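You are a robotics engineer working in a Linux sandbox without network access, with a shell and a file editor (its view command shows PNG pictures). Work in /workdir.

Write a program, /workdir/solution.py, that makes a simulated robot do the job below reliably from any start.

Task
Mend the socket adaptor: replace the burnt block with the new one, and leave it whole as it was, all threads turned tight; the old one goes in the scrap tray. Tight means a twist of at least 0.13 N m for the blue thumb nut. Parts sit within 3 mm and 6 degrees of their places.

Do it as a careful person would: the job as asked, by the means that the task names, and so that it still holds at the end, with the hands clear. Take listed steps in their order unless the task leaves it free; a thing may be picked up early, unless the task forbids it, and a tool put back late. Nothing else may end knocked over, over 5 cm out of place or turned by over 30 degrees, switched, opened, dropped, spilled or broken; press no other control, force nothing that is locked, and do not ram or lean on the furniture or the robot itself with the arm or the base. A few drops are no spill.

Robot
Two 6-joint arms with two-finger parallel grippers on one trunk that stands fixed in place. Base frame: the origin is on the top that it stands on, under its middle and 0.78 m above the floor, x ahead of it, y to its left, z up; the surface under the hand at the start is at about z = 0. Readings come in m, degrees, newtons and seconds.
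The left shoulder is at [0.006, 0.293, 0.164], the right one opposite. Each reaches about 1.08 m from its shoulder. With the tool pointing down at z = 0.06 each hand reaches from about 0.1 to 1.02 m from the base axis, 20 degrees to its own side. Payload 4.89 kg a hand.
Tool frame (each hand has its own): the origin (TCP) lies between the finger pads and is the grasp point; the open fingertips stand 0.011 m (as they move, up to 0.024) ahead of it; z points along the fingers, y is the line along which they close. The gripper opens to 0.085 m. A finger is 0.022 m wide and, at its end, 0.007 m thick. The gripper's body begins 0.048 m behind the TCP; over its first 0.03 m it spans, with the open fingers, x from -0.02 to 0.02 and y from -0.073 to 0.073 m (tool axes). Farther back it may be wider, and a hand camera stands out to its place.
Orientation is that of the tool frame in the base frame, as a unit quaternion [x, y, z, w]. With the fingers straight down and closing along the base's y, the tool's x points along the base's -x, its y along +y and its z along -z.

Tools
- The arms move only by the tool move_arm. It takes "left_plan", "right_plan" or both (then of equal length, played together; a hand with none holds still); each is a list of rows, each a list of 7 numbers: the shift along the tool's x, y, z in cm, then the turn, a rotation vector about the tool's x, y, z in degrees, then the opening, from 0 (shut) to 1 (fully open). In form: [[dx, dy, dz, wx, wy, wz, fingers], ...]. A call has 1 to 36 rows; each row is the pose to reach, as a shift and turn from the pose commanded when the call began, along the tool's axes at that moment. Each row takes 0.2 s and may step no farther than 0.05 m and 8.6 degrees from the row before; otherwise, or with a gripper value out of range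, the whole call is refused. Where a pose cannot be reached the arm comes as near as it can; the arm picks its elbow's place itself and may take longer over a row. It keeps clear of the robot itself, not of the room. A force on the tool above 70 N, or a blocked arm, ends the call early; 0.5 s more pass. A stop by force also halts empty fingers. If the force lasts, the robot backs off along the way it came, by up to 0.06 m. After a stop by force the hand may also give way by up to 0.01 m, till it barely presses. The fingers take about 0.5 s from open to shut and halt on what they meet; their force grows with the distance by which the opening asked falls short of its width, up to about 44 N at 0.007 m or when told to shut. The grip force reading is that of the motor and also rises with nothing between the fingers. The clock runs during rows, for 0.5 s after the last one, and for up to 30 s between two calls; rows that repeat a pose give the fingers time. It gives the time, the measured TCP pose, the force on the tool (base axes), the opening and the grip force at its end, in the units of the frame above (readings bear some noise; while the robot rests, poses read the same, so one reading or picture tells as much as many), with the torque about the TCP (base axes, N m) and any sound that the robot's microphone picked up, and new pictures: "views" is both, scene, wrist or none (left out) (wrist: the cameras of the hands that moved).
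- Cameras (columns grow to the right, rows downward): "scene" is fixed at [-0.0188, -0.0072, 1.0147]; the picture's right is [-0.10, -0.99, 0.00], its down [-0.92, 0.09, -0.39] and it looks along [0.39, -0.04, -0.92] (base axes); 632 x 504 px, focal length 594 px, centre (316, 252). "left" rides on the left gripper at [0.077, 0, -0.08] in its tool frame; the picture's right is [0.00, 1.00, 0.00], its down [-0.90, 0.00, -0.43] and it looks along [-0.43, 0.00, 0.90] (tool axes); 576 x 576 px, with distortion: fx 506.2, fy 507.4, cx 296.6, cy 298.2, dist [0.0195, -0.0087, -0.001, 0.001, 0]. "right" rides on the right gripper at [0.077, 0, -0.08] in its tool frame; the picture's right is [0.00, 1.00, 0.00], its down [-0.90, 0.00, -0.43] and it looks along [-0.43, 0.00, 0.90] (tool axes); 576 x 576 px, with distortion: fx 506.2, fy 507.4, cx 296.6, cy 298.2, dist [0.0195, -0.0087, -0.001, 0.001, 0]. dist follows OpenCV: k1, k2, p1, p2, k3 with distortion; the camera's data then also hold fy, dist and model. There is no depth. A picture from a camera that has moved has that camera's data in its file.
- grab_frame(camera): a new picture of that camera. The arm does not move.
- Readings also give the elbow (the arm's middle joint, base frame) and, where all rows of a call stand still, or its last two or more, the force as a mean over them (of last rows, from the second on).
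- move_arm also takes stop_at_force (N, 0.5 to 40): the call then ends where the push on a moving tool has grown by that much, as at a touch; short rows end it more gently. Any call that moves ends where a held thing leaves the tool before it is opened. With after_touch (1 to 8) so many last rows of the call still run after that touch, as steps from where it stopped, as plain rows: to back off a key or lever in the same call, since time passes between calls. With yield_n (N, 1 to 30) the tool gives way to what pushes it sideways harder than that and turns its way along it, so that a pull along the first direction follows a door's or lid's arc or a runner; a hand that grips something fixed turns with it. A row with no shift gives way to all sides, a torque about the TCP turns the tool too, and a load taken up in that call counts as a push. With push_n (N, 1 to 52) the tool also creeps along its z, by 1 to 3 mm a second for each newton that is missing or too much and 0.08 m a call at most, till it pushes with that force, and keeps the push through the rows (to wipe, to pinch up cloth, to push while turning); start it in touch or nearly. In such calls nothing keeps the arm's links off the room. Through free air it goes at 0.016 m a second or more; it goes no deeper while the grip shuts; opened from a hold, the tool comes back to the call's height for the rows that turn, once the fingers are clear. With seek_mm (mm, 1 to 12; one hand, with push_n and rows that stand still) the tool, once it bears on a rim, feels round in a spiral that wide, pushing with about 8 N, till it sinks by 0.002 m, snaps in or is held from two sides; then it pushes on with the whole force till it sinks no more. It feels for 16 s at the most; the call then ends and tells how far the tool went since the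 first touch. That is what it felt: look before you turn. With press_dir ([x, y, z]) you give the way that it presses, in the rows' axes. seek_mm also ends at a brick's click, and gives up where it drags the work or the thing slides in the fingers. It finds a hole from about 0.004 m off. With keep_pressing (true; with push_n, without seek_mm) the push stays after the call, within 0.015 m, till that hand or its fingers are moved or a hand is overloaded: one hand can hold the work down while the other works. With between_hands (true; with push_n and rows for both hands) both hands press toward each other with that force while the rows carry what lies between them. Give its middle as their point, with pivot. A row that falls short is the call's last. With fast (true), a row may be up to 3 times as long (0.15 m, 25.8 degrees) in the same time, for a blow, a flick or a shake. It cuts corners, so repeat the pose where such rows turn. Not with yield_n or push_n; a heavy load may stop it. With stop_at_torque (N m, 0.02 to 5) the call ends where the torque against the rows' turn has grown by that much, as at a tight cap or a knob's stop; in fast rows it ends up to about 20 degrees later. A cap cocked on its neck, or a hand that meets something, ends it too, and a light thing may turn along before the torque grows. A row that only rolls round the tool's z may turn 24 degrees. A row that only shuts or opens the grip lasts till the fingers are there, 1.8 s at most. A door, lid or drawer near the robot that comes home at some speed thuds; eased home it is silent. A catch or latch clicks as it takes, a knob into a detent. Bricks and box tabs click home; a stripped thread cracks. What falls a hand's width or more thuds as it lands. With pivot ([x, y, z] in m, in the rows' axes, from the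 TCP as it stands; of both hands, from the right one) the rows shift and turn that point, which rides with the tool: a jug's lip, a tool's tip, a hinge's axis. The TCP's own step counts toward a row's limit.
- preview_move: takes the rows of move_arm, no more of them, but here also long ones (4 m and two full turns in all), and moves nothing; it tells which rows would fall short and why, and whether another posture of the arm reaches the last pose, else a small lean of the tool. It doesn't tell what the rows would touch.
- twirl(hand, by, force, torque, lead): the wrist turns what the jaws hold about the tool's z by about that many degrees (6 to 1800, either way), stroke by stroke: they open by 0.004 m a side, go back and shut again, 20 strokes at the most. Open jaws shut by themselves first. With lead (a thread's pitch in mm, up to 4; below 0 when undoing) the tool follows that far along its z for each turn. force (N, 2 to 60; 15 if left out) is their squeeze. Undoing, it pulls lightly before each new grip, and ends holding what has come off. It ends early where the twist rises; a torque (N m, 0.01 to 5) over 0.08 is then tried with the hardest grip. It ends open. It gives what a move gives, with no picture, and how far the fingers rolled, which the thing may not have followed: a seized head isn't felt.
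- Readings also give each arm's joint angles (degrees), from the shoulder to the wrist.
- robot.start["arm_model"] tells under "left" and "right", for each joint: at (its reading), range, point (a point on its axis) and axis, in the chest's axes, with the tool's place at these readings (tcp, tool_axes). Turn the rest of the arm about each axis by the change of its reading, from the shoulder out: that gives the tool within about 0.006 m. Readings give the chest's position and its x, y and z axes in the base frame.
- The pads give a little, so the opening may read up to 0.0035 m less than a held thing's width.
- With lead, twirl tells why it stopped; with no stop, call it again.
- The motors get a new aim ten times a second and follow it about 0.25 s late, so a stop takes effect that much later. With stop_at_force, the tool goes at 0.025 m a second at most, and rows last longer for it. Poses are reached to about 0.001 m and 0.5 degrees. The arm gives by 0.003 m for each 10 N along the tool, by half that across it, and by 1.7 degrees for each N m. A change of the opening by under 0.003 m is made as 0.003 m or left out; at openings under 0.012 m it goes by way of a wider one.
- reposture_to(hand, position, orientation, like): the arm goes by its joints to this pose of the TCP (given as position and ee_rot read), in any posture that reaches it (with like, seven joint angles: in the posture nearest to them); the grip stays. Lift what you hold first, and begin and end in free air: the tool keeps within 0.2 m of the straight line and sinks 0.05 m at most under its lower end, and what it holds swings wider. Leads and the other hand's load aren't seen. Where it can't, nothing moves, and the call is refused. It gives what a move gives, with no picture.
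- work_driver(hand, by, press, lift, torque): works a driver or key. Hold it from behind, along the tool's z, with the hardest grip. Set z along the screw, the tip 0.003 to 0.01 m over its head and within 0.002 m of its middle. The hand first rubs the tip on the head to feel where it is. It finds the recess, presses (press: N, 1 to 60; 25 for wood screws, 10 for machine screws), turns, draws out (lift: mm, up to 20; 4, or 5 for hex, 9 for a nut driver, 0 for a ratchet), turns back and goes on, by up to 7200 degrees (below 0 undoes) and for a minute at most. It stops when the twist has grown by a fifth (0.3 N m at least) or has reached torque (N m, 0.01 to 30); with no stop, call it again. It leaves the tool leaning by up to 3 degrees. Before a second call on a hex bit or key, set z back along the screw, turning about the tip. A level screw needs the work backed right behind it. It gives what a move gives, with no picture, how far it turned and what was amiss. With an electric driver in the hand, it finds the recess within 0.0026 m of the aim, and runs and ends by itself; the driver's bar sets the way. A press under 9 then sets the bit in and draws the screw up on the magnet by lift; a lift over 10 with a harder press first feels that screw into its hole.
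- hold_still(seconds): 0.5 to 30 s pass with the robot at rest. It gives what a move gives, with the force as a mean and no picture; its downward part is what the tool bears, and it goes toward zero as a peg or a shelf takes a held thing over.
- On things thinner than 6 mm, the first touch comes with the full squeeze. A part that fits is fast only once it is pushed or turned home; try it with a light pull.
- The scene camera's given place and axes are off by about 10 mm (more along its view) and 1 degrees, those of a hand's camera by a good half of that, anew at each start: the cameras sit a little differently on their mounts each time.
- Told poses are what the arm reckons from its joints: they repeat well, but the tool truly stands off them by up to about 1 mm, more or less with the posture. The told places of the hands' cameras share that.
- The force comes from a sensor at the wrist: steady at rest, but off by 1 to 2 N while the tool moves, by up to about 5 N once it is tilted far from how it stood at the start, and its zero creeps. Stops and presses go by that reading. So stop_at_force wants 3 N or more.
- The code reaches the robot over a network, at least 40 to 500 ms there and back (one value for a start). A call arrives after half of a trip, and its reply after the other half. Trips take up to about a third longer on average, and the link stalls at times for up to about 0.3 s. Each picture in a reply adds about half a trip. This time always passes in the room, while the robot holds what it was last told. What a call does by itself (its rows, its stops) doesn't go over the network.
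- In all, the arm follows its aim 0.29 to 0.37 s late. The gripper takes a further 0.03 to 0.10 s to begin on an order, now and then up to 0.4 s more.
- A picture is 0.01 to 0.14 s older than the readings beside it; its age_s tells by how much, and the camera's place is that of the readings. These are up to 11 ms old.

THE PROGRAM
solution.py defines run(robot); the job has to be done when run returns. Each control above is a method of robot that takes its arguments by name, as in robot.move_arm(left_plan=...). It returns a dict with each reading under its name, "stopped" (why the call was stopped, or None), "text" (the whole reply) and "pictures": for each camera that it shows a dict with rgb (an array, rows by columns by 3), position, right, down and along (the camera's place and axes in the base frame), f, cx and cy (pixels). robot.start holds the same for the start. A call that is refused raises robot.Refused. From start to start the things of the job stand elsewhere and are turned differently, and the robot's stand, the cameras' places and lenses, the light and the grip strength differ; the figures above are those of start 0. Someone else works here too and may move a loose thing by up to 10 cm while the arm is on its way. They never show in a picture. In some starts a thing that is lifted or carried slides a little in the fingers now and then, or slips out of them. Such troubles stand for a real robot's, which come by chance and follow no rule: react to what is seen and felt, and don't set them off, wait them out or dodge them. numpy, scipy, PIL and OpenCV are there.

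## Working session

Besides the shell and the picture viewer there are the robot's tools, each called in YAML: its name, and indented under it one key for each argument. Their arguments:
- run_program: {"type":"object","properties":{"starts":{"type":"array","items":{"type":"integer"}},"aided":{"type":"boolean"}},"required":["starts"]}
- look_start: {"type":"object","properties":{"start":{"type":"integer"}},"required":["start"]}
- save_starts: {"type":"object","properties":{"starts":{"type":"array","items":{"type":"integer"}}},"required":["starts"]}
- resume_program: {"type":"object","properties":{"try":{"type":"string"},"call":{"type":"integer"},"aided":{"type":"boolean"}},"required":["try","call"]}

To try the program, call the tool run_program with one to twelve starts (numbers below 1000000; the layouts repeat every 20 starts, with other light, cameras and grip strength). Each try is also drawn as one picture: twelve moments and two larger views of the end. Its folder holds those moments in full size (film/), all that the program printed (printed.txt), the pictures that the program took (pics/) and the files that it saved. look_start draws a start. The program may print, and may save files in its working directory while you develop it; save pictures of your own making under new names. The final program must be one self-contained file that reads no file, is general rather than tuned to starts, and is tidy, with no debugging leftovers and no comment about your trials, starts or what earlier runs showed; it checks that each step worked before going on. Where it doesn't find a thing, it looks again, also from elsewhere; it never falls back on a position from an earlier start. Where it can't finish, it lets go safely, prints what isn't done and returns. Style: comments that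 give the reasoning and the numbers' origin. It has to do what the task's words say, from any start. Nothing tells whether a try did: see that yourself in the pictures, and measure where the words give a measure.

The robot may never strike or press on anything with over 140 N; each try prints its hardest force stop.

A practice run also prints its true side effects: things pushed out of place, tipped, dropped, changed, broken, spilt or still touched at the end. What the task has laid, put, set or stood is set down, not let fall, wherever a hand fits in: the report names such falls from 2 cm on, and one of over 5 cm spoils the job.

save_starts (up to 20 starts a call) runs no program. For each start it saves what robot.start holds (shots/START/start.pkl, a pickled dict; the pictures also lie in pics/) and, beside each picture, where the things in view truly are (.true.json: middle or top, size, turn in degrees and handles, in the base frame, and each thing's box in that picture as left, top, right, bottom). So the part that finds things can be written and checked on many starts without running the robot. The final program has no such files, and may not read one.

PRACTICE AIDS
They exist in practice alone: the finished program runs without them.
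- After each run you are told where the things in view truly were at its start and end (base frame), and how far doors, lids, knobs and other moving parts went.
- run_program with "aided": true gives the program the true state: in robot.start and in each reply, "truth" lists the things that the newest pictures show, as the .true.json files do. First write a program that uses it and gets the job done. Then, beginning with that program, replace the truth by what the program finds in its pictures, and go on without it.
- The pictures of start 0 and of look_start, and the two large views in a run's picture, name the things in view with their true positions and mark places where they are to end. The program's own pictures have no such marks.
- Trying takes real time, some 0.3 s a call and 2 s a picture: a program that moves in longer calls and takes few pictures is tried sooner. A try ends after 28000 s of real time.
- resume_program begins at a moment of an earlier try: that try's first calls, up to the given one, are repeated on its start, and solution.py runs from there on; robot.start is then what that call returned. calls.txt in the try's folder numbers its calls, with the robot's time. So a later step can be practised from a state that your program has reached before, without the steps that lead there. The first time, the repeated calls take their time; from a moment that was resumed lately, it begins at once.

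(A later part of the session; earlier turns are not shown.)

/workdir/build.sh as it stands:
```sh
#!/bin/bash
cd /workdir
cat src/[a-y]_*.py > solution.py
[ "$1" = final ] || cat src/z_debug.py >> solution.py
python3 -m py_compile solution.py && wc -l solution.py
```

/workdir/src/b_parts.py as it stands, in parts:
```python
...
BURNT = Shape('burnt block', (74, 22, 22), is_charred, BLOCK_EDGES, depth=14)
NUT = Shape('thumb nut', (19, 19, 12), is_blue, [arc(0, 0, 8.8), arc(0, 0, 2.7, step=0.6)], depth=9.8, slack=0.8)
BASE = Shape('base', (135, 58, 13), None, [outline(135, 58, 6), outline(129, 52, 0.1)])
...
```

```bash
cd /workdir && sed -n 1,360p src/f_job.py
```

```text
# ---------------------------------------------------------------------------------------------
# The bench: where things are, and where there is room
# ---------------------------------------------------------------------------------------------

# How far a pose may be off in a fit (m, rad): level at a known height, level, and lying anyhow.
LEVEL = (0.003, 0.003, 0, 0, 0, 0.05)
UPRIGHT = (0.003, 0.003, 0.005, 0, 0, 0.05)
LOOSE = (0.003, 0.003, 0.005, 0.05, 0.08, 0.05)
TILT_NOISE = 3.5    # degrees; one picture tells a small part's lean no better
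GAP = 6 * MM        # between an open finger and the part
TRIES = 8

Grip = namedtuple('Grip', 'tool opening room')


class Part:
    """A loose thing and where it was last seen."""

    def __init__(self, shape, pose=None):
        self.shape, self.pose = shape, pose


class Bench:
    def __init__(self, base):
        self.base, self.board = base, None      # the base's rim and the board's top
        self.cover, self.plate, self.burnt = (Part(shape, self.seat(shape)) for shape in (COVER, PLATE, BURNT))
        self.nuts = [Part(NUT, self.seat(NUT, end)) for end in (-1, 1)]
        self.new, self.tray = Part(NEW), Part(TRAY)
        self.parts = [self.cover, self.plate, self.burnt, self.new, self.tray] + self.nuts

    def seat(self, shape, end=0):
        """Where a part belongs on the base; a nut at one end (-1 or 1) of it."""
        return self.base @ flat(end * STUD, 0, TOP[shape])

    def floor(self):
        return self.base.t[2] + BOARD_TOP

    def back(self):
        """The x of the board's far edge. Behind it stands the leaflet, with drawings of the parts."""
        return self.board.at(corners(BOARD.box))[:, 0].max() if self.board else self.base.t[0] + 0.2

    def on_stud(self, nut):
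        x, y, z = self.base.inverse().at(nut.pose.t)
        return np.hypot(abs(x) - STUD, y) < 4 * MM and -3 * MM < z - TOP[NUT] < NUT.height

    def in_tray(self, part):
        x, y, z = self.tray.pose.inverse().at(part.pose.t)
        return abs(x) < TRAY.length / 2 - 10 * MM and abs(y) < TRAY.width / 2 - 10 * MM and z < 4 * MM

    # ----- what a picture shows ------------------------------------------------------------------

    def sight(self, view, part, planes, radius, sweep, by_colour=True):
        """The pose of the part's best match in these planes, or None."""
        shape = part.shape
        # The rounded rims of nut and tray tell no depth, so they stay in the plane.
        spread = LEVEL if shape in (NUT, TRAY) else LOOSE
        twins = [nut.pose.t for nut in self.nuts if shape is NUT and nut is not part]
        for match in find(view, shape, planes, radius, spread, sweep, by_colour):
            pose = match.pose
            span = NUT.width / 2 * view.focal[0] / np.linalg.norm(pose.t - view.camera.t)
            if pose.t[0] > self.back() + 0.03 or any(
                    np.linalg.norm(view.project(twin) - view.project(pose.t)) < span for twin in twins):
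                continue
            if spread is LOOSE and pose.tilt < TILT_NOISE:
                pose = fit([view], shape, flat(*pose.t, pose.yaw), UPRIGHT, reaches=(3, 2, 2)).pose
            # Both ends look alike. The nearer reading is kept, so that a part goes back as it was.
            before = part.pose or self.base
            return pose if pose.R[:, 0] @ before.R[:, 0] >= 0 else pose @ flat(0, 0, 0, 180)
        return None

    def near(self, view, part, radius=12 * MM):
        """Whether the picture shows the part about where it was; its pose is then renewed."""
        # Close to the hand a nut's top mirrors grey, so its colour is not asked for.
        pose = self.sight(view, part, [part.pose], radius, 10, by_colour=part.shape is not NUT)
        part.pose = pose or part.pose
        return pose is not None

    def anywhere(self, view, part):
        """Whether the picture shows the part at all, on the bench or on top of the adaptor."""
        camera, height = view.camera, part.shape.height
        ahead = camera.R[:, 2] * (camera.t[2] - self.floor() - height) / -camera.R[2, 2]
        # The picture spans 60 degrees and is slanted, so its middle lies beyond the optical axis.
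        middle = flat(*(camera.t + ahead * [1.1, 1.1, 1]))
        pose = self.sight(view, part, [middle], 0.72 * np.linalg.norm(ahead), 90)
        if pose is None and part is not self.tray:
            planes = [self.base.shifted((z + height) * UP) for z in np.arange(-10, 50, 11) * MM]
            pose = self.sight(view, part, planes, 0.09, 90)
        part.pose = pose or part.pose
        return pose is not None

    def take_stock(self, view, but=None):
        """Renew from a wide picture what lies beside the adaptor."""
        if self.board is None:
            top = self.base.shifted(BOARD_TOP * UP)
            for match in find(view, BOARD, [top, top @ flat(0, 0, 0, 90)], 0.12, LEVEL, sweep=3)[:1]:
                self.board = match.pose
        for part in self.parts:
            if part.pose is None:
                self.anywhere(view, part)
            elif part is not but and part.pose.t[2] < self.base.t[2] and not self.near(view, part):
                self.anywhere(view, part)

    def stud(self, view, end):
        """The tip of a stud. It stands up to 0.9 mm off the middle of its hole in the cover."""
        for match in find(view, COVER, [self.cover.pose], 4 * MM, LEVEL, sweep=2)[:1]:
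            self.cover.pose = match.pose
        both = self.cover.pose.at([[x, 0, STUD_TOP - TOP[COVER]] for x in (STUD, -STUD)])
        hole = min(both, key=lambda point: np.linalg.norm(point - self.seat(NUT, end).t))
        facing = np.degrees(np.arctan2(*(view.camera.t - hole)[1::-1]))
        best = max((fit([view], STUD_TIP, flat(*(hole + offset), facing), (MM, MM, 0, 0, 0, 0), reaches=(2, 2))
                    for offset in ring(0.7 * MM, 6)), key=lambda match: match.score)
        return best.pose.t if best.score > 0.6 and np.linalg.norm(best.pose.t - hole) < 1.5 * MM else hole

    # ----- room ----------------------------------------------------------------------------------

    def obstacles(self, but, margin=0.0):
        """Everything that the hand could meet; loose parts are taken larger by margin."""
        boxes = [Obstacle(self.base.shifted(CRADLE_TOP * UP), *CRADLE)]
        boxes += walls(self.base, BASE.length, BASE.width, 3 * MM)
        boxes += [Obstacle(self.base @ flat(end * STUD, 0, STUD_TOP), 9 * MM, 9 * MM) for end in (1, -1)]
        for part in self.parts:
            if part is not but:
                size = part.shape.length + 2 * margin, part.shape.width + 2 * margin
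                boxes += walls(part.pose, *size, 5 * MM + margin) if part is self.tray else [Obstacle(part.pose, *size)]
        # The leaflet leans away at about 55 degrees, with tall things beside it.
        boxes += [Obstacle(flat(self.back() + behind + 0.5, 0, top), 1.0, 3.0)
                  for behind, top in ((0.025, 0.04), (0.055, 0.08), (0.085, 0.12), (0.11, 0.28))]
        return boxes

    def inside_edge(self, points):
        """How far sets of points stay within the board."""
        return (BOARD.box[1, :2] - abs(self.board.inverse().at(points)[..., :2])).min((-2, -1))

    def plan_grip(self, part, arm):
        """Of all ways to take a part across its width, the plainest one that leaves the hand room."""
        shape, obstacles = part.shape, self.obstacles(part)
        if shape.round:
            ways = [(0.0, yaw) for yaw in range(0, 360, 15)]
        else:
            ways = [(share * shape.length, yaw) for share in (0, 0.15, -0.15, 0.3, -0.3) for yaw in (0, 180)]
        grips = []
        for shift, yaw in ways:
            tool = part.pose @ down([shift, 0, tip(shape.width) - shape.depth], yaw)
            for gap in (GAP, GAP / 2) if arm.can_turn_to(tool) else ():
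                opening = shape.width + 2 * gap
                room = clearance(tool.at(hand_points(opening)), obstacles)
                # Room counts up to 8 mm; each millimetre of it is worth 20 mm of grip off the middle.
                merit = min(room, 8 * MM) - abs(shift) / 20 - (GAP - gap) / 2 - 1e-6 * abs(arm.roll_to(tool))
                grips.append((room > 0, merit, Grip(tool, opening, room)))
        return max(grips, key=lambda entry: entry[:2])[2]

    def plan_drag(self, part, arm):
        """Where the shut fingertips can press on a hemmed-in part, and the shift that frees it most."""
        shape, obstacles = part.shape, self.obstacles(part)
        tools = [part.pose @ down([share * shape.length, 0, tip(0)], yaw)
                 for share in (0, 0.35, -0.35) for yaw in range(0, 360, 90)]
        tool = max(filter(arm.can_turn_to, tools),
                   key=lambda way: min(clearance(way.at(hand_points(0)), obstacles), 4 * MM))
        points = np.vstack([part.pose.at(shape.underside), tool.at(hand_points(0))])
        shifts = np.array(ring(30 * MM, 16)[1:])
        room = sum(clearance(points + share * shifts[:, None], obstacles) for share in (0.3, 0.6, 1))
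        edge = self.inside_edge(part.pose.at(shape.underside) + shifts[:, None])
        return tool, shifts[np.argmax(room + np.minimum(edge, 0))]

    def free_place(self, part, grasp, arm):
        """A place on the board for the held part, near the adaptor but with room all round."""
        shape, obstacles = part.shape, self.obstacles(part, margin=20 * MM)
        x, y = np.meshgrid(*(np.arange(low, high, 0.01) for low, high in BOARD.box.T[:2]))
        places = self.board.at(np.column_stack([x.ravel(), y.ravel(), np.full(x.size, shape.height)]))
        ways = []
        for yaw in self.base.yaw + np.arange(0, 360, 90):
            lying = flat(0, 0, 0, yaw)
            tool, underside = lying @ grasp.inverse(), lying.at(shape.underside)
            points = np.vstack([underside, tool.at(hand_points(shape.width + 2 * GAP))])
            room = np.minimum(clearance(places[:, None] + points, obstacles),
                              2 * self.inside_edge(places[:, None] + underside))
            # Room counts up to 25 mm; beyond that, the shortest carry and the least roll win.
            merit = (np.minimum(room, 25 * MM) - np.linalg.norm((places - self.base.t)[:, :2], axis=1) / 30
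                     - 2e-5 * abs(arm.roll_to(tool.shifted(self.base.t))))
            ways += [(merit[k], lying.shifted(places[k])) for k in np.argsort(-merit)[:20]
                     if room[k] > -10 * MM and arm.can_turn_to(tool.shifted(places[k]))]
        if not ways:
            raise Trouble('there is no free place for the %s' % shape.name)
        return max(ways, key=lambda way: way[0])[1]


# ---------------------------------------------------------------------------------------------
# The job
# ---------------------------------------------------------------------------------------------

STROKE = 2 * Arm.WRIST - 6      # degrees that a nut is turned in one grip
NUT_OPENING = NUT.width + 10 * MM
# The task asks for 0.13 N m. The twist read just after a step sinks by two fifths as the pads
# creep, so this much leaves 0.13 even at rest, and it is well under the 0.4 at which they slip.
TIGHT = 0.23


class Job:
    def __init__(self, robot):
        self.robot = robot
        self.arm = Arm(robot, 'right')
        self.mount = np.zeros(6)
        self.bench = None
        self.held = self.grasp = None       # the part in the fingers and its pose in the tool frame

    # ----- looking -------------------------------------------------------------------------------

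    def look(self):
        """A picture from the hand. A held part lies in front of the fingers, so then they hide nothing."""
        picture = self.robot.grab_frame(camera='right')['pictures']['right']
        hidden = [] if self.held else [self.arm.pose.at(corners(box)) for box in fingers(self.arm.width)]
        return View(picture, self.mount, hidden)

    def overviews(self, middle, yaws=(0, 90, 180, -90)):
        """Pictures of about 0.4 m round a point, from one side after the other."""
        for yaw in yaws:
            # 0.36 m up the hand is over everything on the bench.
            goal = down(np.r_[middle[:2], 0.36] + turn(yaw) @ [-0.10, 0, 0], yaw)
            if self.arm.can_turn_to(goal):
                self.travel(goal, FULL)
                yield self.look()

    def spot_adaptor(self, view, middle, radius):
        """The closed adaptor in a wide picture. The blue nuts tell it from the leaflet's drawing."""
        plane = flat(middle[0], middle[1], BOARD.height - BOARD_TOP + TOP[COVER])   # the table is near z = 0
        for start in candidates(view, SHUT, plane, radius, 90.0, 2 * MM, count=12):
            found = fit([view], SHUT, start, (0.01, 0.01, 0.01, 0.02, 0.02, 0.1))
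            nuts = [coloured(view, NUT, found.pose @ flat(end * STUD, 0, 10 * MM)) for end in (1, -1)]
            if found.score > SHUT.least and min(nuts) > 0.4:
                return found.pose
        return None

    def find_adaptor(self):
        """Its rough pose, and a wide picture of the bench round it."""
        places = [(0.35, 0.0), (0.35, 0.3), (0.35, -0.3)]       # a sweep over the bench within reach
        guess = self.spot_adaptor(View(self.robot.start['pictures']['scene']), (0.4, 0.0), 0.45)
        if guess is not None:
            places.insert(0, guess.t[:2] + [0, -0.03])
        for yaws in ((0,), (90, -90)):
            for place in places:
                for view in self.overviews(place, yaws):
                    pose = self.spot_adaptor(view, place, 0.25)
                    if pose is not None:
                        return flat(*pose.t, pose.yaw % 180), view
        raise Trouble('the adaptor was not found')

    def survey(self):
        """Find the adaptor, measure the camera's mount on it, and find the other things."""
        arm = self.arm
        rough, wide = self.find_adaptor()
        views, matches = [], []
        for yaw, height in ((-180, 0.12), (-90, 0.085), (0, 0.12), (90, 0.085)):
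            goal = down(rough.t + height * UP, rough.yaw + yaw)
            if arm.can_turn_to(goal):
                self.travel(goal, FULL)
                view = self.look()
                for match in find(view, SHUT, [rough], 0.025, (0.01, 0.01, 0.01, 0.03, 0.03, 0.1), sweep=8)[:1]:
                    views.append(view)
                    matches.append(match)
        if len(views) < 3:
            raise Trouble('the adaptor was not seen clearly from close by')
        self.mount, cover, _ = calibrate(views, matches, np.mean([match.pose.t[2] for match in matches]))

        # A near and a far view tell the camera's tilt from its shift, and fix its roll.
        touch = down(cover.t + tip(0) * UP, arm.aim.yaw)
        arm.go(touch.shifted(28 * MM * UP), 0.0)
        wide.camera = wide.told.nudged(self.mount)
        for view in (wide, self.look()):
            match = fit([view], SHUT, cover, LOOSE, reaches=(6, 4, 3, 2, 2))
            if match.score > SHUT.least:
                views.append(view)
                matches.append(match)

        # Pictures cannot tell the cover's height from the camera's own, so the fingertips feel it.
        # A stop that leaves no push behind was the sensor's noise.
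        arm.rest()
        zero = arm.force[2]
        for _ in range(TRIES):
            if not arm.feel(touch.shifted(-20 * MM * UP), force=3.0):
                raise Trouble('the cover was not felt where it was seen')
            arm.go(arm.aim.shifted(-1 * MM * UP))
            arm.rest()
            if arm.force[2] > zero + 1.0:
                break
        height = arm.pose.t[2] - tip(0)
        arm.go(arm.aim.shifted(20 * MM * UP))
        self.mount, cover, misfit = calibrate(views, matches, height)
        if misfit > 1.0:
            raise Trouble('the pictures of the adaptor do not agree')

        bench = self.bench = Bench(cover.shifted(-TOP[COVER] * UP))
        wide.camera = wide.told.nudged(self.mount)
        for view in chain([wide], self.overviews(bench.base.t), self.overviews(bench.base.t + [0, -0.15, 0])):
            bench.take_stock(view)
            if bench.board and bench.new.pose and bench.tray.pose:
                return
        raise Trouble('the board, the new block or the scrap tray was not found')

    def search(self, part):
        """Look for a part from high up, from all sides, round its last place and over the board."""
        for view in chain(self.overviews(part.pose.t), self.overviews(self.bench.board.t)):
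            if self.bench.anywhere(view, part):
                return
        raise Trouble('the %s was not found' % part.shape.name)

    def take_stock(self):
        """After an unlooked-for touch: something else may have been moved into the way."""
        self.bench.take_stock(next(self.overviews(self.bench.board.t)), but=self.held)

    def locate(self, part):
        """Look at a part from above, searching if it has gone."""
        bench = self.bench
        for _ in range(TRIES):
            grip = bench.plan_grip(part, self.arm)
            self.travel(down(self.above(grip.tool.t), grip.tool.yaw), grip.opening)
            view = self.look()
            if bench.near(view, part):
                if part.shape is not NUT or self.range_nut(part, view):
                    return
            elif not bench.anywhere(view, part):
                self.search(part)
        raise Trouble('the %s could not be made out from close by' % part.shape.name)

    def range_nut(self, nut, first):
        """A nut's height takes a second picture, a quarter turn from the first."""
        bench, rays = self.bench, [(first.camera.t, nut.pose.t)]
        self.arm.roll(np.copysign(90, self.arm.wrist), free=True)
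        second = self.look()
        if not bench.near(second, nut, radius=20 * MM):
            return False
        x, y, z = triangulate(rays + [(second.camera.t, nut.pose.t)])
        # That is good to about a millimetre; the seat and the board are known better.
        for known in (bench.seat(NUT).t[2], bench.floor() + NUT.height):
            z = known if -3 * MM < z - known < 1.5 * MM else z
        nut.pose = flat(x, y, z)
        return True

    def side_view(self, side=-1):
        """A picture across the adaptor that shows it from end to end."""
        base = self.bench.base
        self.travel(down(base.at([0, side * 0.02, 0.12]), base.yaw + side * 90), FULL)
        return self.look()

    def measure_base(self):
        """Look at the open base, which has a millimetre of play in its stand. Gives the picture."""
        for side in (-1, 1):
            view = self.side_view(side)
            for match in find(view, BASE, [self.bench.base], 6 * MM, LEVEL, sweep=3)[:1]:
                self.bench.base = match.pose
                return view
        raise Trouble('the base was not seen clearly')

    # ----- taking and setting down ---------------------------------------------------------------

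    def above(self, point):
        """The point over this one at which hand and load clear a nut on a stud by 12 mm."""
        hanging = tip(0)
        if self.held:
```

```bash
cd /workdir && sed -n 360,720p src/f_job.py
```

```text
        if self.held:
            hanging = max(hanging, self.grasp.at(corners(self.held.shape.box))[:, 2].max())
        return np.r_[point[:2], max(point[2], self.bench.seat(NUT).t[2] + THREAD + 12 * MM + hanging)]

    def rise(self, height=0.0):
        """Straight up, out of reach of the adaptor and at least to this height."""
        aim = self.arm.aim
        height = max(height, self.above(aim.t)[2]) if self.bench else height
        if aim.t[2] < height - MM:
            self.arm.go(Pose(aim.R, np.r_[aim.t[:2], height]), step=25 * MM)

    def travel(self, goal, opening=None):
        """Up and across to a pose in free air. The fingers stay shut on what they hold."""
        self.rise(goal.t[2])
        self.arm.go(goal, None if self.held else opening)

    def hover(self, tool, opening=None):
        self.travel(Pose(tool.R, self.above(tool.t)), opening)

    def pick(self, part):
        """Take a part, wherever it lies, and lift it clear."""
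        arm, bench = self.arm, self.bench
        for _ in range(TRIES):
            self.locate(part)
            grip = bench.plan_grip(part, arm)
            if grip.room < 0:
                self.drag(part)
                continue
            # The fingers come in along their own line, feeling their way.
            ready = grip.tool @ flat(0, 0, -25 * MM)
            self.hover(ready, grip.opening)
            if (grip.tool.tilt > 1 and arm.feel(ready)) or arm.feel(grip.tool):
                self.take_stock()
                continue
            # The part may have been moved while the hand was on its way.
            aimed = part.pose
            if not bench.near(self.look(), part, 5 * MM) or np.linalg.norm((part.pose.t - aimed.t)[:2]) > 2.5 * MM:
                continue
            if self.undo(part) if part.shape is NUT and bench.on_stud(part) else self.shut_on(part):
                self.hold(part)
                self.rise()
                return
        raise Trouble('the %s could not be taken' % part.shape.name)

    def shut_on(self, part):
        """Shut the fingers; they have the part if they stop at its width (the pads give 3.5 mm)."""
        opening = self.arm.opening
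        self.arm.grip(0.0)
        if -4 * MM < self.arm.width - part.shape.width < 2 * MM:
            return True
        self.arm.grip(opening)
        return False

    def hold(self, part):
        """Note how the part lies in the shut fingers, which have squared and centred it."""
        arm = self.arm
        arm.held_width, self.held = arm.width, part
        seen = arm.pose.inverse() @ part.pose
        self.grasp = down([seen.t[0], 0, seen.t[2]], 0 if part.shape.round else 180 * round(seen.yaw / 180))

    def drag(self, part):
        """Draw a hemmed-in part into the open: the pads grip its top better than the board grips it."""
        tool, shift = self.bench.plan_drag(part, self.arm)
        self.hover(tool, 0.0)
        self.arm.feel(tool.shifted(-4 * MM * UP))
        self.arm.move(self.arm.aim.shifted(shift), step=3 * MM, push_n=6.0)
        part.pose = part.pose.shifted(shift)

    def check_grasp(self, view):
        """Measure how the part lies in the fingers now. Tells whether it is level enough to be fitted."""
        shape, tool = self.held.shape, self.arm.pose
        expected = tool @ self.grasp
        if shape is NUT:
            matches = find(view, NUT, [expected], 8 * MM, (0.003, 0.001, 0, 0, 0.1, 0), by_colour=False)
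            if not matches:
                return False
            # The picture gives a line of sight. A nut slides downward, so it is taken to have kept its x.
            eye, seen = tool.inverse().at([view.camera.t, matches[0].pose.t])
            self.grasp = down(eye + (seen - eye) * (self.grasp.t[0] - eye[0]) / (seen[0] - eye[0]), 0)
            return matches[0].pose.tilt < 2 * TILT_NOISE
        planes = [expected.shifted(-slid * UP) for slid in (0, 5 * MM)]
        pose = self.bench.sight(view, Part(shape, expected), planes, 12 * MM, 4, by_colour=False)
        if pose is not None:
            self.grasp = tool.inverse() @ pose
        return pose is not None and pose.tilt < TILT_NOISE

    def let_go(self):
        arm, part = self.arm, self.held
        part.pose = flat(*arm.pose.at(self.grasp.t), (arm.pose @ self.grasp).yaw)
        arm.grip(min(FULL, part.shape.width + 2 * GAP))
        self.held = None

    def set_down(self, pose):
        """Lower the held part until it stands at pose and let go, unless something is in the way."""
        arm = self.arm
        self.hover(pose @ self.grasp.inverse())
        known = self.check_grasp(self.look())
        tool = Pose(arm.aim.R, pose.t - arm.aim.R @ self.grasp.t)
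        # 15 mm further down covers the step from the board to the table. A slide on the way makes
        # a part touch a few millimetres early; the lowest thing that could be in the way is 8 mm high.
        arm.feel(tool.shifted(-15 * MM * UP), force=3.0)
        if arm.pose.t[2] > tool.t[2] + 2 * MM:
            known = self.check_grasp(self.look())
        if known and arm.pose.at(self.grasp.t)[2] > pose.t[2] + 5 * MM:
            return False
        self.let_go()
        self.rise()
        return True

    def park(self, part):
        """Set the held part aside on the board."""
        for _ in range(TRIES):
            if self.set_down(self.bench.free_place(part, self.grasp, self.arm)):
                part.pose = flat(*part.pose.t[:2], self.bench.floor() + part.shape.height, part.pose.yaw)
                return True
            self.take_stock()
        raise Trouble('the %s could not be set down' % part.shape.name)

    def carry(self, part, put):
        """Take a part and put it somewhere; start afresh if it slips or does not go there."""
        for _ in range(TRIES):
            try:
                if self.held is not part:
                    self.pick(part)
                if put(part):
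                    return
            except Slipped:
                print('The %s slipped out of the fingers.' % part.shape.name)
                below = self.arm.pose @ self.grasp
                part.pose, self.held = flat(*below.t[:2], self.bench.floor() + part.shape.height, below.yaw), None
        raise Trouble('the %s could not be put in its place' % part.shape.name)

    def reachable(self, pose):
        """The pose for the held part, or the same end for end if the wrist cannot turn to it."""
        return pose if self.arm.can_turn_to(pose @ self.grasp.inverse()) else pose @ flat(0, 0, 0, 180)

    # ----- block, plate and cover ----------------------------------------------------------------

    def scrap(self, part):
        """Set the held part down in the middle of the tray, which is looked at again on the way."""
        bench, tray = self.bench, self.bench.tray
        inside = flat(0, 0, TRAY_FLOOR - TRAY.height + part.shape.height)
        # From 155 mm up and 40 mm to one side, the block in the fingers hides little of the tray.
        self.hover(self.reachable(tray.pose @ inside) @ self.grasp.inverse() @ flat(-0.04, 0, -0.155))
        view = self.look()
        if not (bench.near(view, tray) or bench.anywhere(view, tray)):
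            self.search(tray)
        if not self.set_down(self.reachable(tray.pose @ inside)):
            return False
        self.travel(self.arm.aim, FULL)
        view = self.look()
        return bench.near(view, tray) and bench.near(view, part) and bench.in_tray(part)

    def put_on(self, part):
        """Lower the held block, plate or cover over its pegs. Tells whether it is seated."""
        arm, seat = self.arm, self.reachable(self.bench.seat(part.shape))
        # The pegs' tips forgive a little over a millimetre, so a ring that wide is tried after a miss.
        for offset in ring(1.2 * MM, 4):
            self.hover(seat @ self.grasp.inverse())
            if not self.check_grasp(self.look()):
                break
            tool = (seat @ self.grasp.inverse()).shifted(offset)
            arm.go(Pose(tool.R, self.above(tool.t) - 8 * MM * UP))
            arm.feel(tool.shifted(-4 * MM * UP), force=5.0)
            # On top of its pegs a part stands at least 7 mm too high.
            if arm.pose.t[2] < tool.t[2] + 4.5 * MM:
                self.let_go()
                return self.is_seated(part)
        self.park(part)
        self.measure_base()
        return False

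    def is_seated(self, part):
        """Look from the side whether a part lies level and fully down in its place."""
        bench = self.bench
        view = self.side_view() if part is bench.cover else self.measure_base()
        part.pose = bench.seat(part.shape)
        if not bench.near(view, part):
            return False
        # The task allows 3 mm and 6 degrees; the holes' play alone makes up 1 mm.
        off = bench.seat(part.shape).inverse() @ part.pose
        if np.hypot(*off.t[:2]) > 2.7 * MM or abs(off.t[2]) > 2.5 * MM or off.tilt > 0.1 or abs(off.yaw) > 4:
            return False
        part.pose = part.pose.shifted(-off.t[2] * UP)
        return True

    # ----- the nuts ------------------------------------------------------------------------------

    def wind(self, nut, wrist):
        """Open a little, come level with the nut and roll to this angle of the wrist, for a new stroke."""
        arm = self.arm
        arm.grip(NUT_OPENING)
        roll = arm.wrist - wrist
        arm.move(down(nut.pose.t + (tip(NUT.width) - NUT.depth) * UP, arm.aim.yaw + roll), roll=roll, free=True)

    def undo(self, nut):
        """Turn a nut off its thread. Tells whether it is free, and in the fingers."""
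        arm, free = self.arm, self.bench.seat(NUT).t[2] + THREAD
        for _ in range(2 * int(THREAD / PITCH * 360 / STROKE)):
            lead = PITCH * STROKE / 360
            last = nut.pose.t[2] + lead > free - 0.3 * MM
            self.wind(nut, STROKE / 2)
            if last:
                arm.rest()
            zero = arm.force[2]
            if not self.shut_on(nut):
                return False
            rise = np.clip(free + 0.5 * MM - nut.pose.t[2], 0, lead)
            arm.roll(STROKE, rise)
            nut.pose = nut.pose.shifted(rise * UP)
            if last:
                # A nut that still holds would lift the adaptor, which weighs 2 N.
                arm.move(arm.aim.shifted(3 * MM * UP))
                arm.rest()
                if arm.force[2] > zero - 1.0:
                    nut.pose = nut.pose.shifted(3 * MM * UP)
                    return True
                arm.move(arm.aim.shifted(-3 * MM * UP))
        raise Trouble('a nut does not come off')

    def start_nut(self, nut, end):
        """Set the held nut on a stud and turn it until it has sunk to the thread."""
        arm, bench = self.arm, self.bench
        level = bench.seat(NUT).t[2] + THREAD
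        for offset in ring(1.2 * MM, 4):
            place = bench.seat(NUT, end).t
            yaw = arm.aim.yaw + arm.wrist_at(down(place, 0), 0) + 120   # leaves the wrist room to turn
            # 8 mm higher than need be, the nut does not hide the stud's tip.
            self.travel(down(self.above(place) + 8 * MM * UP, yaw))
            view = self.look()
            if not self.check_grasp(view):
                break
            tool = flat(*(bench.stud(view, end) + offset)[:2], level, yaw) @ self.grasp.inverse()
            arm.go(tool.shifted(14 * MM * UP))
            arm.feel(tool.shifted(-1 * MM * UP))
            # The nut's bore finds the stud's chamfer as it turns under a light push.
            arm.roll(-140, push_n=3.0)
            self.check_grasp(self.look())
            # On the stud's tip a nut stands 5 mm too high.
            if arm.pose.at(self.grasp.t)[2] < level + 2.5 * MM:
                self.let_go()
                nut.pose = flat(*nut.pose.t[:2], level)
                return True
            arm.roll(170)       # back, so that no thread can be holding when the hand rises
        self.park(nut)
        return False

    def run_down(self, nut):
        """Turn a started nut down and tighten it. Tells whether it came tight on the cover."""
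        arm, lowest = self.arm, self.bench.seat(NUT).t[2]
        if not self.bench.near(self.look(), nut, 4 * MM):
            return False
        for _ in range(2 * int(THREAD / PITCH * 360 / STROKE)):
            self.wind(nut, -STROKE / 2)
            if not self.shut_on(nut):
                return False
            before, left = arm.wrist, nut.pose.t[2] - lowest
            sink = min(PITCH * STROKE / 360, left)
            # A stop comes 0.3 s late and the twist grows by 0.009 N m a degree, so the last turns are slow.
            stopped = arm.roll(-STROKE, -sink, rate=23.0 if left - sink > 1.2 * MM else 6.0, stop_at_torque=0.1)
            nut.pose = nut.pose.shifted(-sink * (arm.wrist - before) / STROKE * UP)
            if stopped and self.tighten(nut):
                arm.grip(NUT_OPENING)
                # A nut that binds with turns still to go is cocked on its thread.
                return nut.pose.t[2] < lowest + 1.5 * MM
        arm.grip(NUT_OPENING)
        return False

    def tighten(self, nut):
        """Turn in small steps, reading the twist after each. Tells whether the nut came tight."""
        arm = self.arm
        self.wind(nut, min(arm.wrist, 40.0))
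        arm.rest()
        zero, twists, turned = arm.moment[2], [0.0], 0.0
        arm.grip(0.0)
        while twists[-1] < TIGHT and turned < (110 if twists[-1] > 0.08 else 60):
            step = 7.0 if twists[-1] < 0.13 else 3.0
            arm.move(down(arm.aim.t, arm.aim.yaw - step), rest=2)
            twists.append(arm.moment[2] - zero)
            turned += step
        # Weak fingers may slip before TIGHT; a steady 0.18 N m is still well over what is asked.
        tight = twists[-1] >= TIGHT or np.median(twists[-5:]) > 0.18
        if tight:
            print('A nut was tightened with %.2f N m.' % max(twists))
        return tight

    # ----- the whole -----------------------------------------------------------------------------

    def clear_left_arm(self):
        """The left hand starts over the work; it waits high up in front of its own shoulder."""
        left = Arm(self.robot, 'left')
        left.go(Pose(left.aim.R, np.r_[left.aim.t[:2], 0.45]))
        left.go(Pose(left.aim.R, np.r_[left.foot[:2] + [0.36, 0.12], 0.45]))

    def inspect(self):
        """A last look: the adaptor is whole, and the burnt block is still in the tray."""
        bench = self.bench
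        view = self.side_view()
        if not all(bench.near(view, part, 4 * MM) for part in [bench.cover] + bench.nuts):
            view = self.side_view(1)
            if not all(bench.near(view, part, 4 * MM) for part in [bench.cover] + bench.nuts):
                raise Trouble('the cover and its nuts are not seen in their places')
        self.take_stock()
        if not bench.in_tray(bench.burnt):
            self.carry(bench.burnt, self.scrap)

    def steps(self):
        """The work in its order, as (what, how)."""
        bench = self.bench

        def nut_on(end):
            return lambda nut: self.start_nut(nut, end) and self.run_down(nut)

        return [('take off the first nut', partial(self.carry, bench.nuts[0], self.park)),
                ('take off the second nut', partial(self.carry, bench.nuts[1], self.park)),
                ('take off the cover', partial(self.carry, bench.cover, self.park)),
                ('take off the guard plate', partial(self.carry, bench.plate, self.park)),
                ('put the burnt block in the tray', partial(self.carry, bench.burnt, self.scrap)),
                ('measure the open base', self.measure_base),
                ('put in the new block', partial(self.carry, bench.new, self.put_on)),
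                ('put back the guard plate', partial(self.carry, bench.plate, self.put_on)),
                ('put back the cover', partial(self.carry, bench.cover, self.put_on)),
                ('put on and tighten the first nut', partial(self.carry, bench.nuts[0], nut_on(-1))),
                ('put on and tighten the second nut', partial(self.carry, bench.nuts[1], nut_on(1))),
                ('check the result', self.inspect)]

    def withdraw(self):
        """Leave nothing in the fingers, and take the hand up out of the way."""
        with suppress(Trouble, Slipped, self.robot.Refused):
            if self.held:
                self.park(self.held)
        with suppress(Trouble, Slipped, self.robot.Refused):
            if self.held:       # no free place: down to whatever is underneath
                self.arm.feel(Pose(self.arm.aim.R, np.r_[self.arm.aim.t[:2], self.bench.floor()]), force=3.0)
                self.let_go()
            elif self.arm.opening == 0:
                self.arm.grip(min(FULL, self.arm.width + 2 * GAP))
        with suppress(Trouble, Slipped, self.robot.Refused):
            self.rise(0.3)


def run(robot):
    job, todo = Job(robot), [('the whole job', None)]
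    try:
        job.clear_left_arm()
        job.survey()
        todo = job.steps()
        while todo:
            todo[0][1]()
            todo.pop(0)
        print('The adaptor is mended and the burnt block is in the scrap tray.')
    except (Trouble, robot.Refused) as trouble:
        print('Stopped, because %s. Not done: %s.' % (trouble, '; '.join(what for what, _ in todo)))
    job.withdraw()
```

```bash
cd /workdir && sed -i "s/depth=9.8, slack=0.8)/depth=9.8, least=0.5, slack=0.8)/" src/b_parts.py && ./build.sh && ls runs && nproc && free -g
```

```text
1336 solution.py
002_start1
003_start1
004_start1
005_start1
006_start1
007_start1
008_start1
009_start1
010_start1
011_start1
012_start1
013_start22
014_start23
014_start24
014_start25
014_start26
014_start27
014_start28
014_start29
014_start30
014_start31
014_start32
2
               total        used        free      shared  buff/cache   available
Mem:               3           0           3           0           0           3
Swap:              0           0           0
```

run_program:
  starts: [33,34,35,36]
  aided: true

```text
start 33: the program ran to its end; ended at 278 s after 134 calls; force stops 0; side effects: none; picture: runs/015_start33/film.png
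truly, at the start (base frame, m): new block middle [0.315, -0.045, 0.02], turned -90.0 degrees; socket adaptor cover middle [0.335, 0.14, 0.079], turned -90.0 degrees; blue thumb nut middle [0.335, 0.196, 0.102], turned -90.0 degrees; blue thumb nut middle [0.335, 0.084, 0.102], turned -90.0 degrees; scrap tray top [0.42, -0.045, 0.013], turned -90.0 degrees; heat dial middle [0.674, -0.114, 0.101], turned to 0.0 degrees (shut 0.0, open 270.0); red iron middle [0.692, -0.071, 0.129], turned 150.0 degrees; spray head middle [0.624, -0.315, 0.111], turned 152.0 degrees; leaflet middle [0.63, 0.25, 0.133], turned -90.0 degrees; scrap tray middle [0.42, -0.045, 0.023], turned -90.0 degrees; purple spray bottle middle [0.621, -0.314, 0.081], turned 152.0 degrees; socket adaptor base middle [0.335, 0.14, 0.06], turned -90.0 degrees; socket repair board middle [0.345, 0.08, 0.028], turned -90.0 degrees; iron cord middle [0.855, 0.167, 0.079]
truly, at the end (base frame, m): new block middle [0.315, -0.045, 0.02], turned -90.0 degrees; red guard plate middle [0.259, 0.244, 0.013], turned -5.0 degrees; blue thumb nut middle [0.215, 0.14, 0.015], turned -169.0 degrees; blue thumb nut middle [0.216, -0.01, 0.015], turned 36.0 degrees; burnt block middle [0.335, 0.14, 0.064], turned -89.0 degrees; socket adaptor base middle [0.335, 0.14, 0.06], turned -90.0 degrees
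truly, parts that move: heat dial turns from 0 (shut) to 270 (open) degrees: 0 at the start, 0 to 0 on the way, 0 at the end
Stopped, because the arm cannot reach [0.256 0.249 0.15 ]. Not done: take off the guard plate; put the burnt block in the tray; measure the open base; put in the new block; put back the guard plate; put back the cover; put on and tighten the first nut; put on and tighten the second nut; check the result.
calls 134 clock 277.6 wall 522 began 23:28:15

start 34: the program ran to its end; ended at 625 s after 321 calls; force stops 0; side effects: none; picture: runs/015_start34/film.png
truly, at the start (base frame, m): new block middle [0.315, -0.145, 0.02], turned -90.0 degrees; socket adaptor cover middle [0.335, 0.04, 0.079], turned -90.0 degrees; blue thumb nut middle [0.335, 0.096, 0.102], turned -90.0 degrees; blue thumb nut middle [0.335, -0.016, 0.102], turned -90.0 degrees; scrap tray top [0.42, -0.145, 0.013], turned -90.0 degrees; spray head middle [0.624, -0.415, 0.111], turned 152.0 degrees; spray trigger middle [0.657, -0.433, 0.162], turned to -0.0 degrees (shut 0.0, open 20.0); heat dial middle [0.674, -0.214, 0.101], turned to 0.0 degrees (shut 0.0, open 270.0); red iron middle [0.692, -0.171, 0.129], turned 150.0 degrees; purple spray bottle middle [0.621, -0.414, 0.081], turned 152.0 degrees; leaflet middle [0.63, 0.15, 0.133], turned -90.0 degrees; scrap tray middle [0.42, -0.145, 0.023], turned -90.0 degrees; socket adaptor base middle [0.335, 0.04, 0.06], turned -90.0 degrees
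truly, at the end (base frame, m): red guard plate middle [0.335, 0.041, 0.079], turned -90.0 degrees; socket adaptor cover middle [0.336, 0.04, 0.079], turned -91.0 degrees; blue thumb nut middle [0.336, 0.097, 0.102], turned -93.0 degrees; blue thumb nut middle [0.335, -0.015, 0.102], turned -3.0 degrees; burnt block middle [0.422, -0.141, 0.024], turned -90.0 degrees; scrap tray top [0.42, -0.145, 0.013], turned -90.0 degrees; socket adaptor base middle [0.335, 0.041, 0.06], turned -91.0 degrees; socket repair board middle [0.345, -0.02, 0.028], turned -90.0 degrees; scrap tray middle [0.42, -0.145, 0.023], turned -90.0 degrees
truly, parts that move: spray trigger turns from 0 (shut) to 20 (open) degrees: -0 at the start, -0 to -0 on the way, -0 at the end; heat dial turns from 0 (shut) to 270 (open) degrees: 0 at the start, 0 to 0 on the way, 0 at the end
A nut was tightened with 0.24 N m.
A nut was tightened with 0.26 N m.
The adaptor is mended and the burnt block is in the scrap tray.
calls 321 clock 624.9 wall 1227 began 23:28:14

start 35: the program ran to its end; ended at 664 s after 317 calls; force stops 0; side effects: none; picture: runs/015_start35/film.png
truly, at the start (base frame, m): new block middle [0.315, -0.145, 0.02], turned -90.0 degrees; socket adaptor cover middle [0.335, 0.04, 0.079], turned -90.0 degrees; blue thumb nut middle [0.335, 0.096, 0.102], turned -90.0 degrees; blue thumb nut middle [0.335, -0.016, 0.102], turned -90.0 degrees; scrap tray top [0.42, -0.145, 0.013], turned -90.0 degrees; spray head middle [0.624, -0.415, 0.111], turned 152.0 degrees; spray nozzle middle [0.668, -0.438, 0.199], turned to 90.0 degrees (shut 0.0, open 90.0); heat dial middle [0.674, -0.214, 0.101], turned to 0.0 degrees (shut 0.0, open 270.0);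 leaflet middle [0.63, 0.15, 0.133], turned -90.0 degrees; red iron middle [0.692, -0.171, 0.129], turned 150.0 degrees; purple spray bottle middle [0.621, -0.414, 0.081], turned 152.0 degrees; socket adaptor base middle [0.335, 0.04, 0.06], turned -90.0 degrees; scrap tray middle [0.42, -0.145, 0.023], turned -90.0 degrees; socket repair board middle [0.345, -0.02, 0.028], turned -90.0 degrees; iron cord middle [0.855, 0.067, 0.079]; folded blue jersey middle [0.405, -0.648, 0.093], turned -91.0 degrees
truly, at the end (base frame, m): red guard plate middle [0.334, 0.039, 0.079], turned -90.0 degrees; socket adaptor cover middle [0.335, 0.039, 0.079], turned -90.0 degrees; blue thumb nut middle [0.335, 0.096, 0.102], turned -15.0 degrees; blue thumb nut middle [0.334, -0.016, 0.102], turned 85.0 degrees; burnt block middle [0.421, -0.145, 0.024], turned -90.0 degrees; scrap tray top [0.42, -0.145, 0.013], turned -90.0 degrees; socket adaptor base middle [0.335, 0.04, 0.06], turned -90.0 degrees; socket repair board middle [0.345, -0.02, 0.028], turned -90.0 degrees; scrap tray middle [0.42, -0.145, 0.023], turned -90.0 degrees
truly, parts that move: spray nozzle turns from 0 (shut) to 90 (open) degrees: 90 at the start, 90 to 90 on the way, 90 at the end; heat dial turns from 0 (shut) to 270 (open) degrees: 0 at the start, 0 to 0 on the way, 0 at the end; left brass key turns from -60 (shut) to 60 (open) degrees: -60 at the start, -60 to -60 on the way, -60 at the end; right brass key turns from -60 (shut) to 60 (open) degrees: -60 at the start, -60 to -60 on the way, -60 at the end
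A nut was tightened with 0.23 N m.
A nut was tightened with 0.25 N m.
The adaptor is mended and the burnt block is in the scrap tray.
calls 317 clock 663.6 wall 1253 began 23:28:15

start 36: the program ran to its end; ended at 694 s after 318 calls; force stops 0; side effects: none; picture: runs/015_start36/film.png
truly, at the start (base frame, m): new block middle [0.315, -0.145, 0.02], turned -90.0 degrees; socket adaptor cover middle [0.335, 0.04, 0.079], turned -90.0 degrees; blue thumb nut middle [0.335, 0.096, 0.102], turned -90.0 degrees; blue thumb nut middle [0.335, -0.016, 0.102], turned -90.0 degrees; scrap tray top [0.42, -0.145, 0.013], turned -90.0 degrees; leaflet middle [0.63, 0.15, 0.133], turned -90.0 degrees; spray head middle [0.624, -0.415, 0.111], turned 152.0 degrees; heat dial middle [0.674, -0.214, 0.101], turned to 0.0 degrees (shut 0.0, open 270.0); red iron middle [0.692, -0.171, 0.129], turned 150.0 degrees; scrap tray middle [0.42, -0.145, 0.023], turned -90.0 degrees; socket adaptor base middle [0.335, 0.04, 0.06], turned -90.0 degrees; purple spray bottle middle [0.621, -0.414, 0.081], turned 152.0 degrees; socket repair board middle [0.345, -0.02, 0.028], turned -90.0 degrees; iron cord middle [0.855, 0.067, 0.079]
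truly, at the end (base frame, m): red guard plate middle [0.335, 0.041, 0.079], turned -90.0 degrees; socket adaptor cover middle [0.335, 0.041, 0.079], turned -91.0 degrees; blue thumb nut middle [0.336, 0.096, 0.102], turned -18.0 degrees; blue thumb nut middle [0.335, -0.016, 0.102], turned 77.0 degrees; burnt block middle [0.421, -0.136, 0.024], turned -91.0 degrees; scrap tray top [0.42, -0.145, 0.013], turned -90.0 degrees; socket adaptor base middle [0.335, 0.04, 0.06], turned -91.0 degrees; socket repair board middle [0.345, -0.02, 0.028], turned -90.0 degrees; scrap tray middle [0.42, -0.145, 0.023], turned -90.0 degrees
truly, parts that move: heat dial turns from 0 (shut) to 270 (open) degrees: 0 at the start, 0 to 0 on the way, 0 at the end
A nut was tightened with 0.26 N m.
A nut was tightened with 0.23 N m.
The adaptor is mended and the burnt block is in the scrap tray.
calls 318 clock 693.6 wall 1296 began 23:28:15
```

```bash
cd /workdir && tail -32 runs/015_start33/log.txt | cut -c1-330; grep -c . runs/015_start3*/log.txt; grep '!!' runs/015_start3*/log.txt | cut -c1-200
```

```text
   >> pick cover -> None  
   >> free_place cover -> [465.1, 139.7, 42.4] y90.0 t0.0  
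118 246s [474] move 5  [465.4, 138.8, 157.6] y89.9 t0.1 w58.0 F [0.4, -0.1, -2.0] Mz -0.02 j7 -47.0  
119 PIC newblo[315, -45, 20] y-90 t0; adacov[465, 140, 142] y-90 t0; thunut[215, 140, 15] y-169 t0; thunut[216, -10, 15] y36 t0; adabas[335, 140, 60] y-90 t0; scrtra[420, -45, 23] y-90 t0;
   >> find cover -> [[465.5, 139.5, 158.8] y89.9 t0.2 s0.86 v0.70]  
   >> check_grasp  -> True grasp [-0.7, -0.1, -1.3] y0.0 t0.1 
120 252s [487] move 27 {'stop_at_force': 3.0} [465.0, 138.5, 41.2] y89.9 t0.2 w58.0 F [1.1, 0.9, 2.4] Mz 0.03 j7 -47.1 STOP row 26 touch 
121 254s [489] move 1  [465.0, 138.4, 41.2] y89.9 t0.2 w70.4 F [0.6, 0.4, -0.2] Mz 0.0 j7 -47.1  
122 256s [490] move 6  [465.2, 138.8, 149.1] y89.9 t0.2 w70.4 F [0.4, -0.7, -0.1] Mz -0.02 j7 -47.1  
   >> set_down  -> True  
   >> plan_grip guard plate -> Grip [335.2, 139.8, 99.6] y90.0 t0.0 op44 room11.0  
123 258s [492] move 5  [335.4, 140.1, 149.7] y89.9 t0.2 w44.4 F [1.0, -0.6, -0.9] Mz 0.0 j7 -38.5  
124 PIC newblo[315, -45, 20] y-90 t0; guapla[335, 140, 79] y-89 t0; adacov[465, 139, 26] y-90 t0; thunut[215, 140, 15] y-169 t0; thunut[216, -10, 15] y36 t0; burblo[335, 140, 64] y-89 t0; adabas[335, 140, 60] y-90 t0; scrtra[420, -45, 23] y-90 t0;
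   >> find guard plate -> [[334.9, 139.8, 83.7] y90.5 t0.2 s0.99 v1.00]  
   >> plan_grip guard plate -> Grip [334.9, 139.9, 99.8] y90.5 t0.0 op44 room10.6  
125 259s [494] move 2  [334.4, 140.1, 149.7] y90.4 t0.2 w44.4 F [0.5, -0.3, 0.0] Mz -0.01 j7 -38.9  
126 262s [496] move 10 {'stop_at_force': 4.0} [334.5, 139.4, 100.1] y90.4 t0.2 w44.4 F [1.0, 0.4, -0.8] Mz 0.0 j7 -39.0  
127 PIC newblo[315, -45, 20] y-90 t0; guapla[335, 140, 79] y-89 t0; adacov[465, 139, 26] y-90 t0; thunut[215, 140, 15] y-169 t0; thunut[216, -10, 15] y36 t0; burblo[335, 140, 64] y-89 t0; adabas[335, 140, 60] y-90 t0; scrtra[420, -45, 23] y-90 t0;
   >> find guard plate -> [[334.9, 140.0, 83.6] y90.5 t0.2 s0.98 v0.93]  
128 264s [502] move 1  [334.5, 139.3, 100.4] y90.4 t0.2 w32.0 F [1.8, -0.5, -0.5] Mz 0.0 j7 -39.0  
   >> hold guard plate -> None grasp [-0.7, 0.0, 16.9] y-0.0 t0.0 
129 265s [504] move 4  [334.7, 139.5, 150.6] y90.4 t0.0 w32.0 F [1.0, 0.6, -1.3] Mz -0.02 j7 -39.0  
   >> pick guard plate -> None  
   >> free_place guard plate -> [255.0, 249.5, 17.4] y180.0 t0.0  
130 270s [512] move 13  [259.6, 243.9, 150.2] y175.2 t0.3 w32.0 F [1.2, 0.0, -0.3] Mz -0.01 j7 -113.1  
   !! set_down Trouble('the arm cannot reach [0.256 0.249 0.15 ]')
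   >> free_place guard plate -> [255.0, 249.5, 17.4] y180.0 t0.0  
131 272s [516] move 2  [259.5, 243.9, 149.9] y175.5 t0.3 w32.0 F [1.0, 0.0, -0.9] Mz 0.0 j7 -113.4  
   !! set_down Trouble('the arm cannot reach [0.256 0.249 0.15 ]')
132 273s [518] move 29 {'stop_at_force': 3.0} [259.5, 243.8, 150.0] y175.5 t0.3 w32.0 F [1.0, 0.0, -1.3] Mz 0.0 j7 -113.4  
133 274s [519] move 1  [259.5, 243.8, 149.9] y175.5 t0.3 w44.4 F [1.1, 0.1, -0.9] Mz -0.01 j7 -113.4  ['heard: thud']
134 278s [522] move 13  [260.4, 244.1, 440.8] y175.5 t0.3 w44.4 F [0.9, 0.5, -0.7] Mz -0.02 j7 -113.5  
runs/015_start33/log.txt:194
runs/015_start34/log.txt:474
runs/015_start35/log.txt:470
runs/015_start36/log.txt:471
runs/015_start33/log.txt:   !! set_down Trouble('the arm cannot reach [0.256 0.249 0.15 ]')
runs/015_start33/log.txt:   !! set_down Trouble('the arm cannot reach [0.256 0.249 0.15 ]')
```

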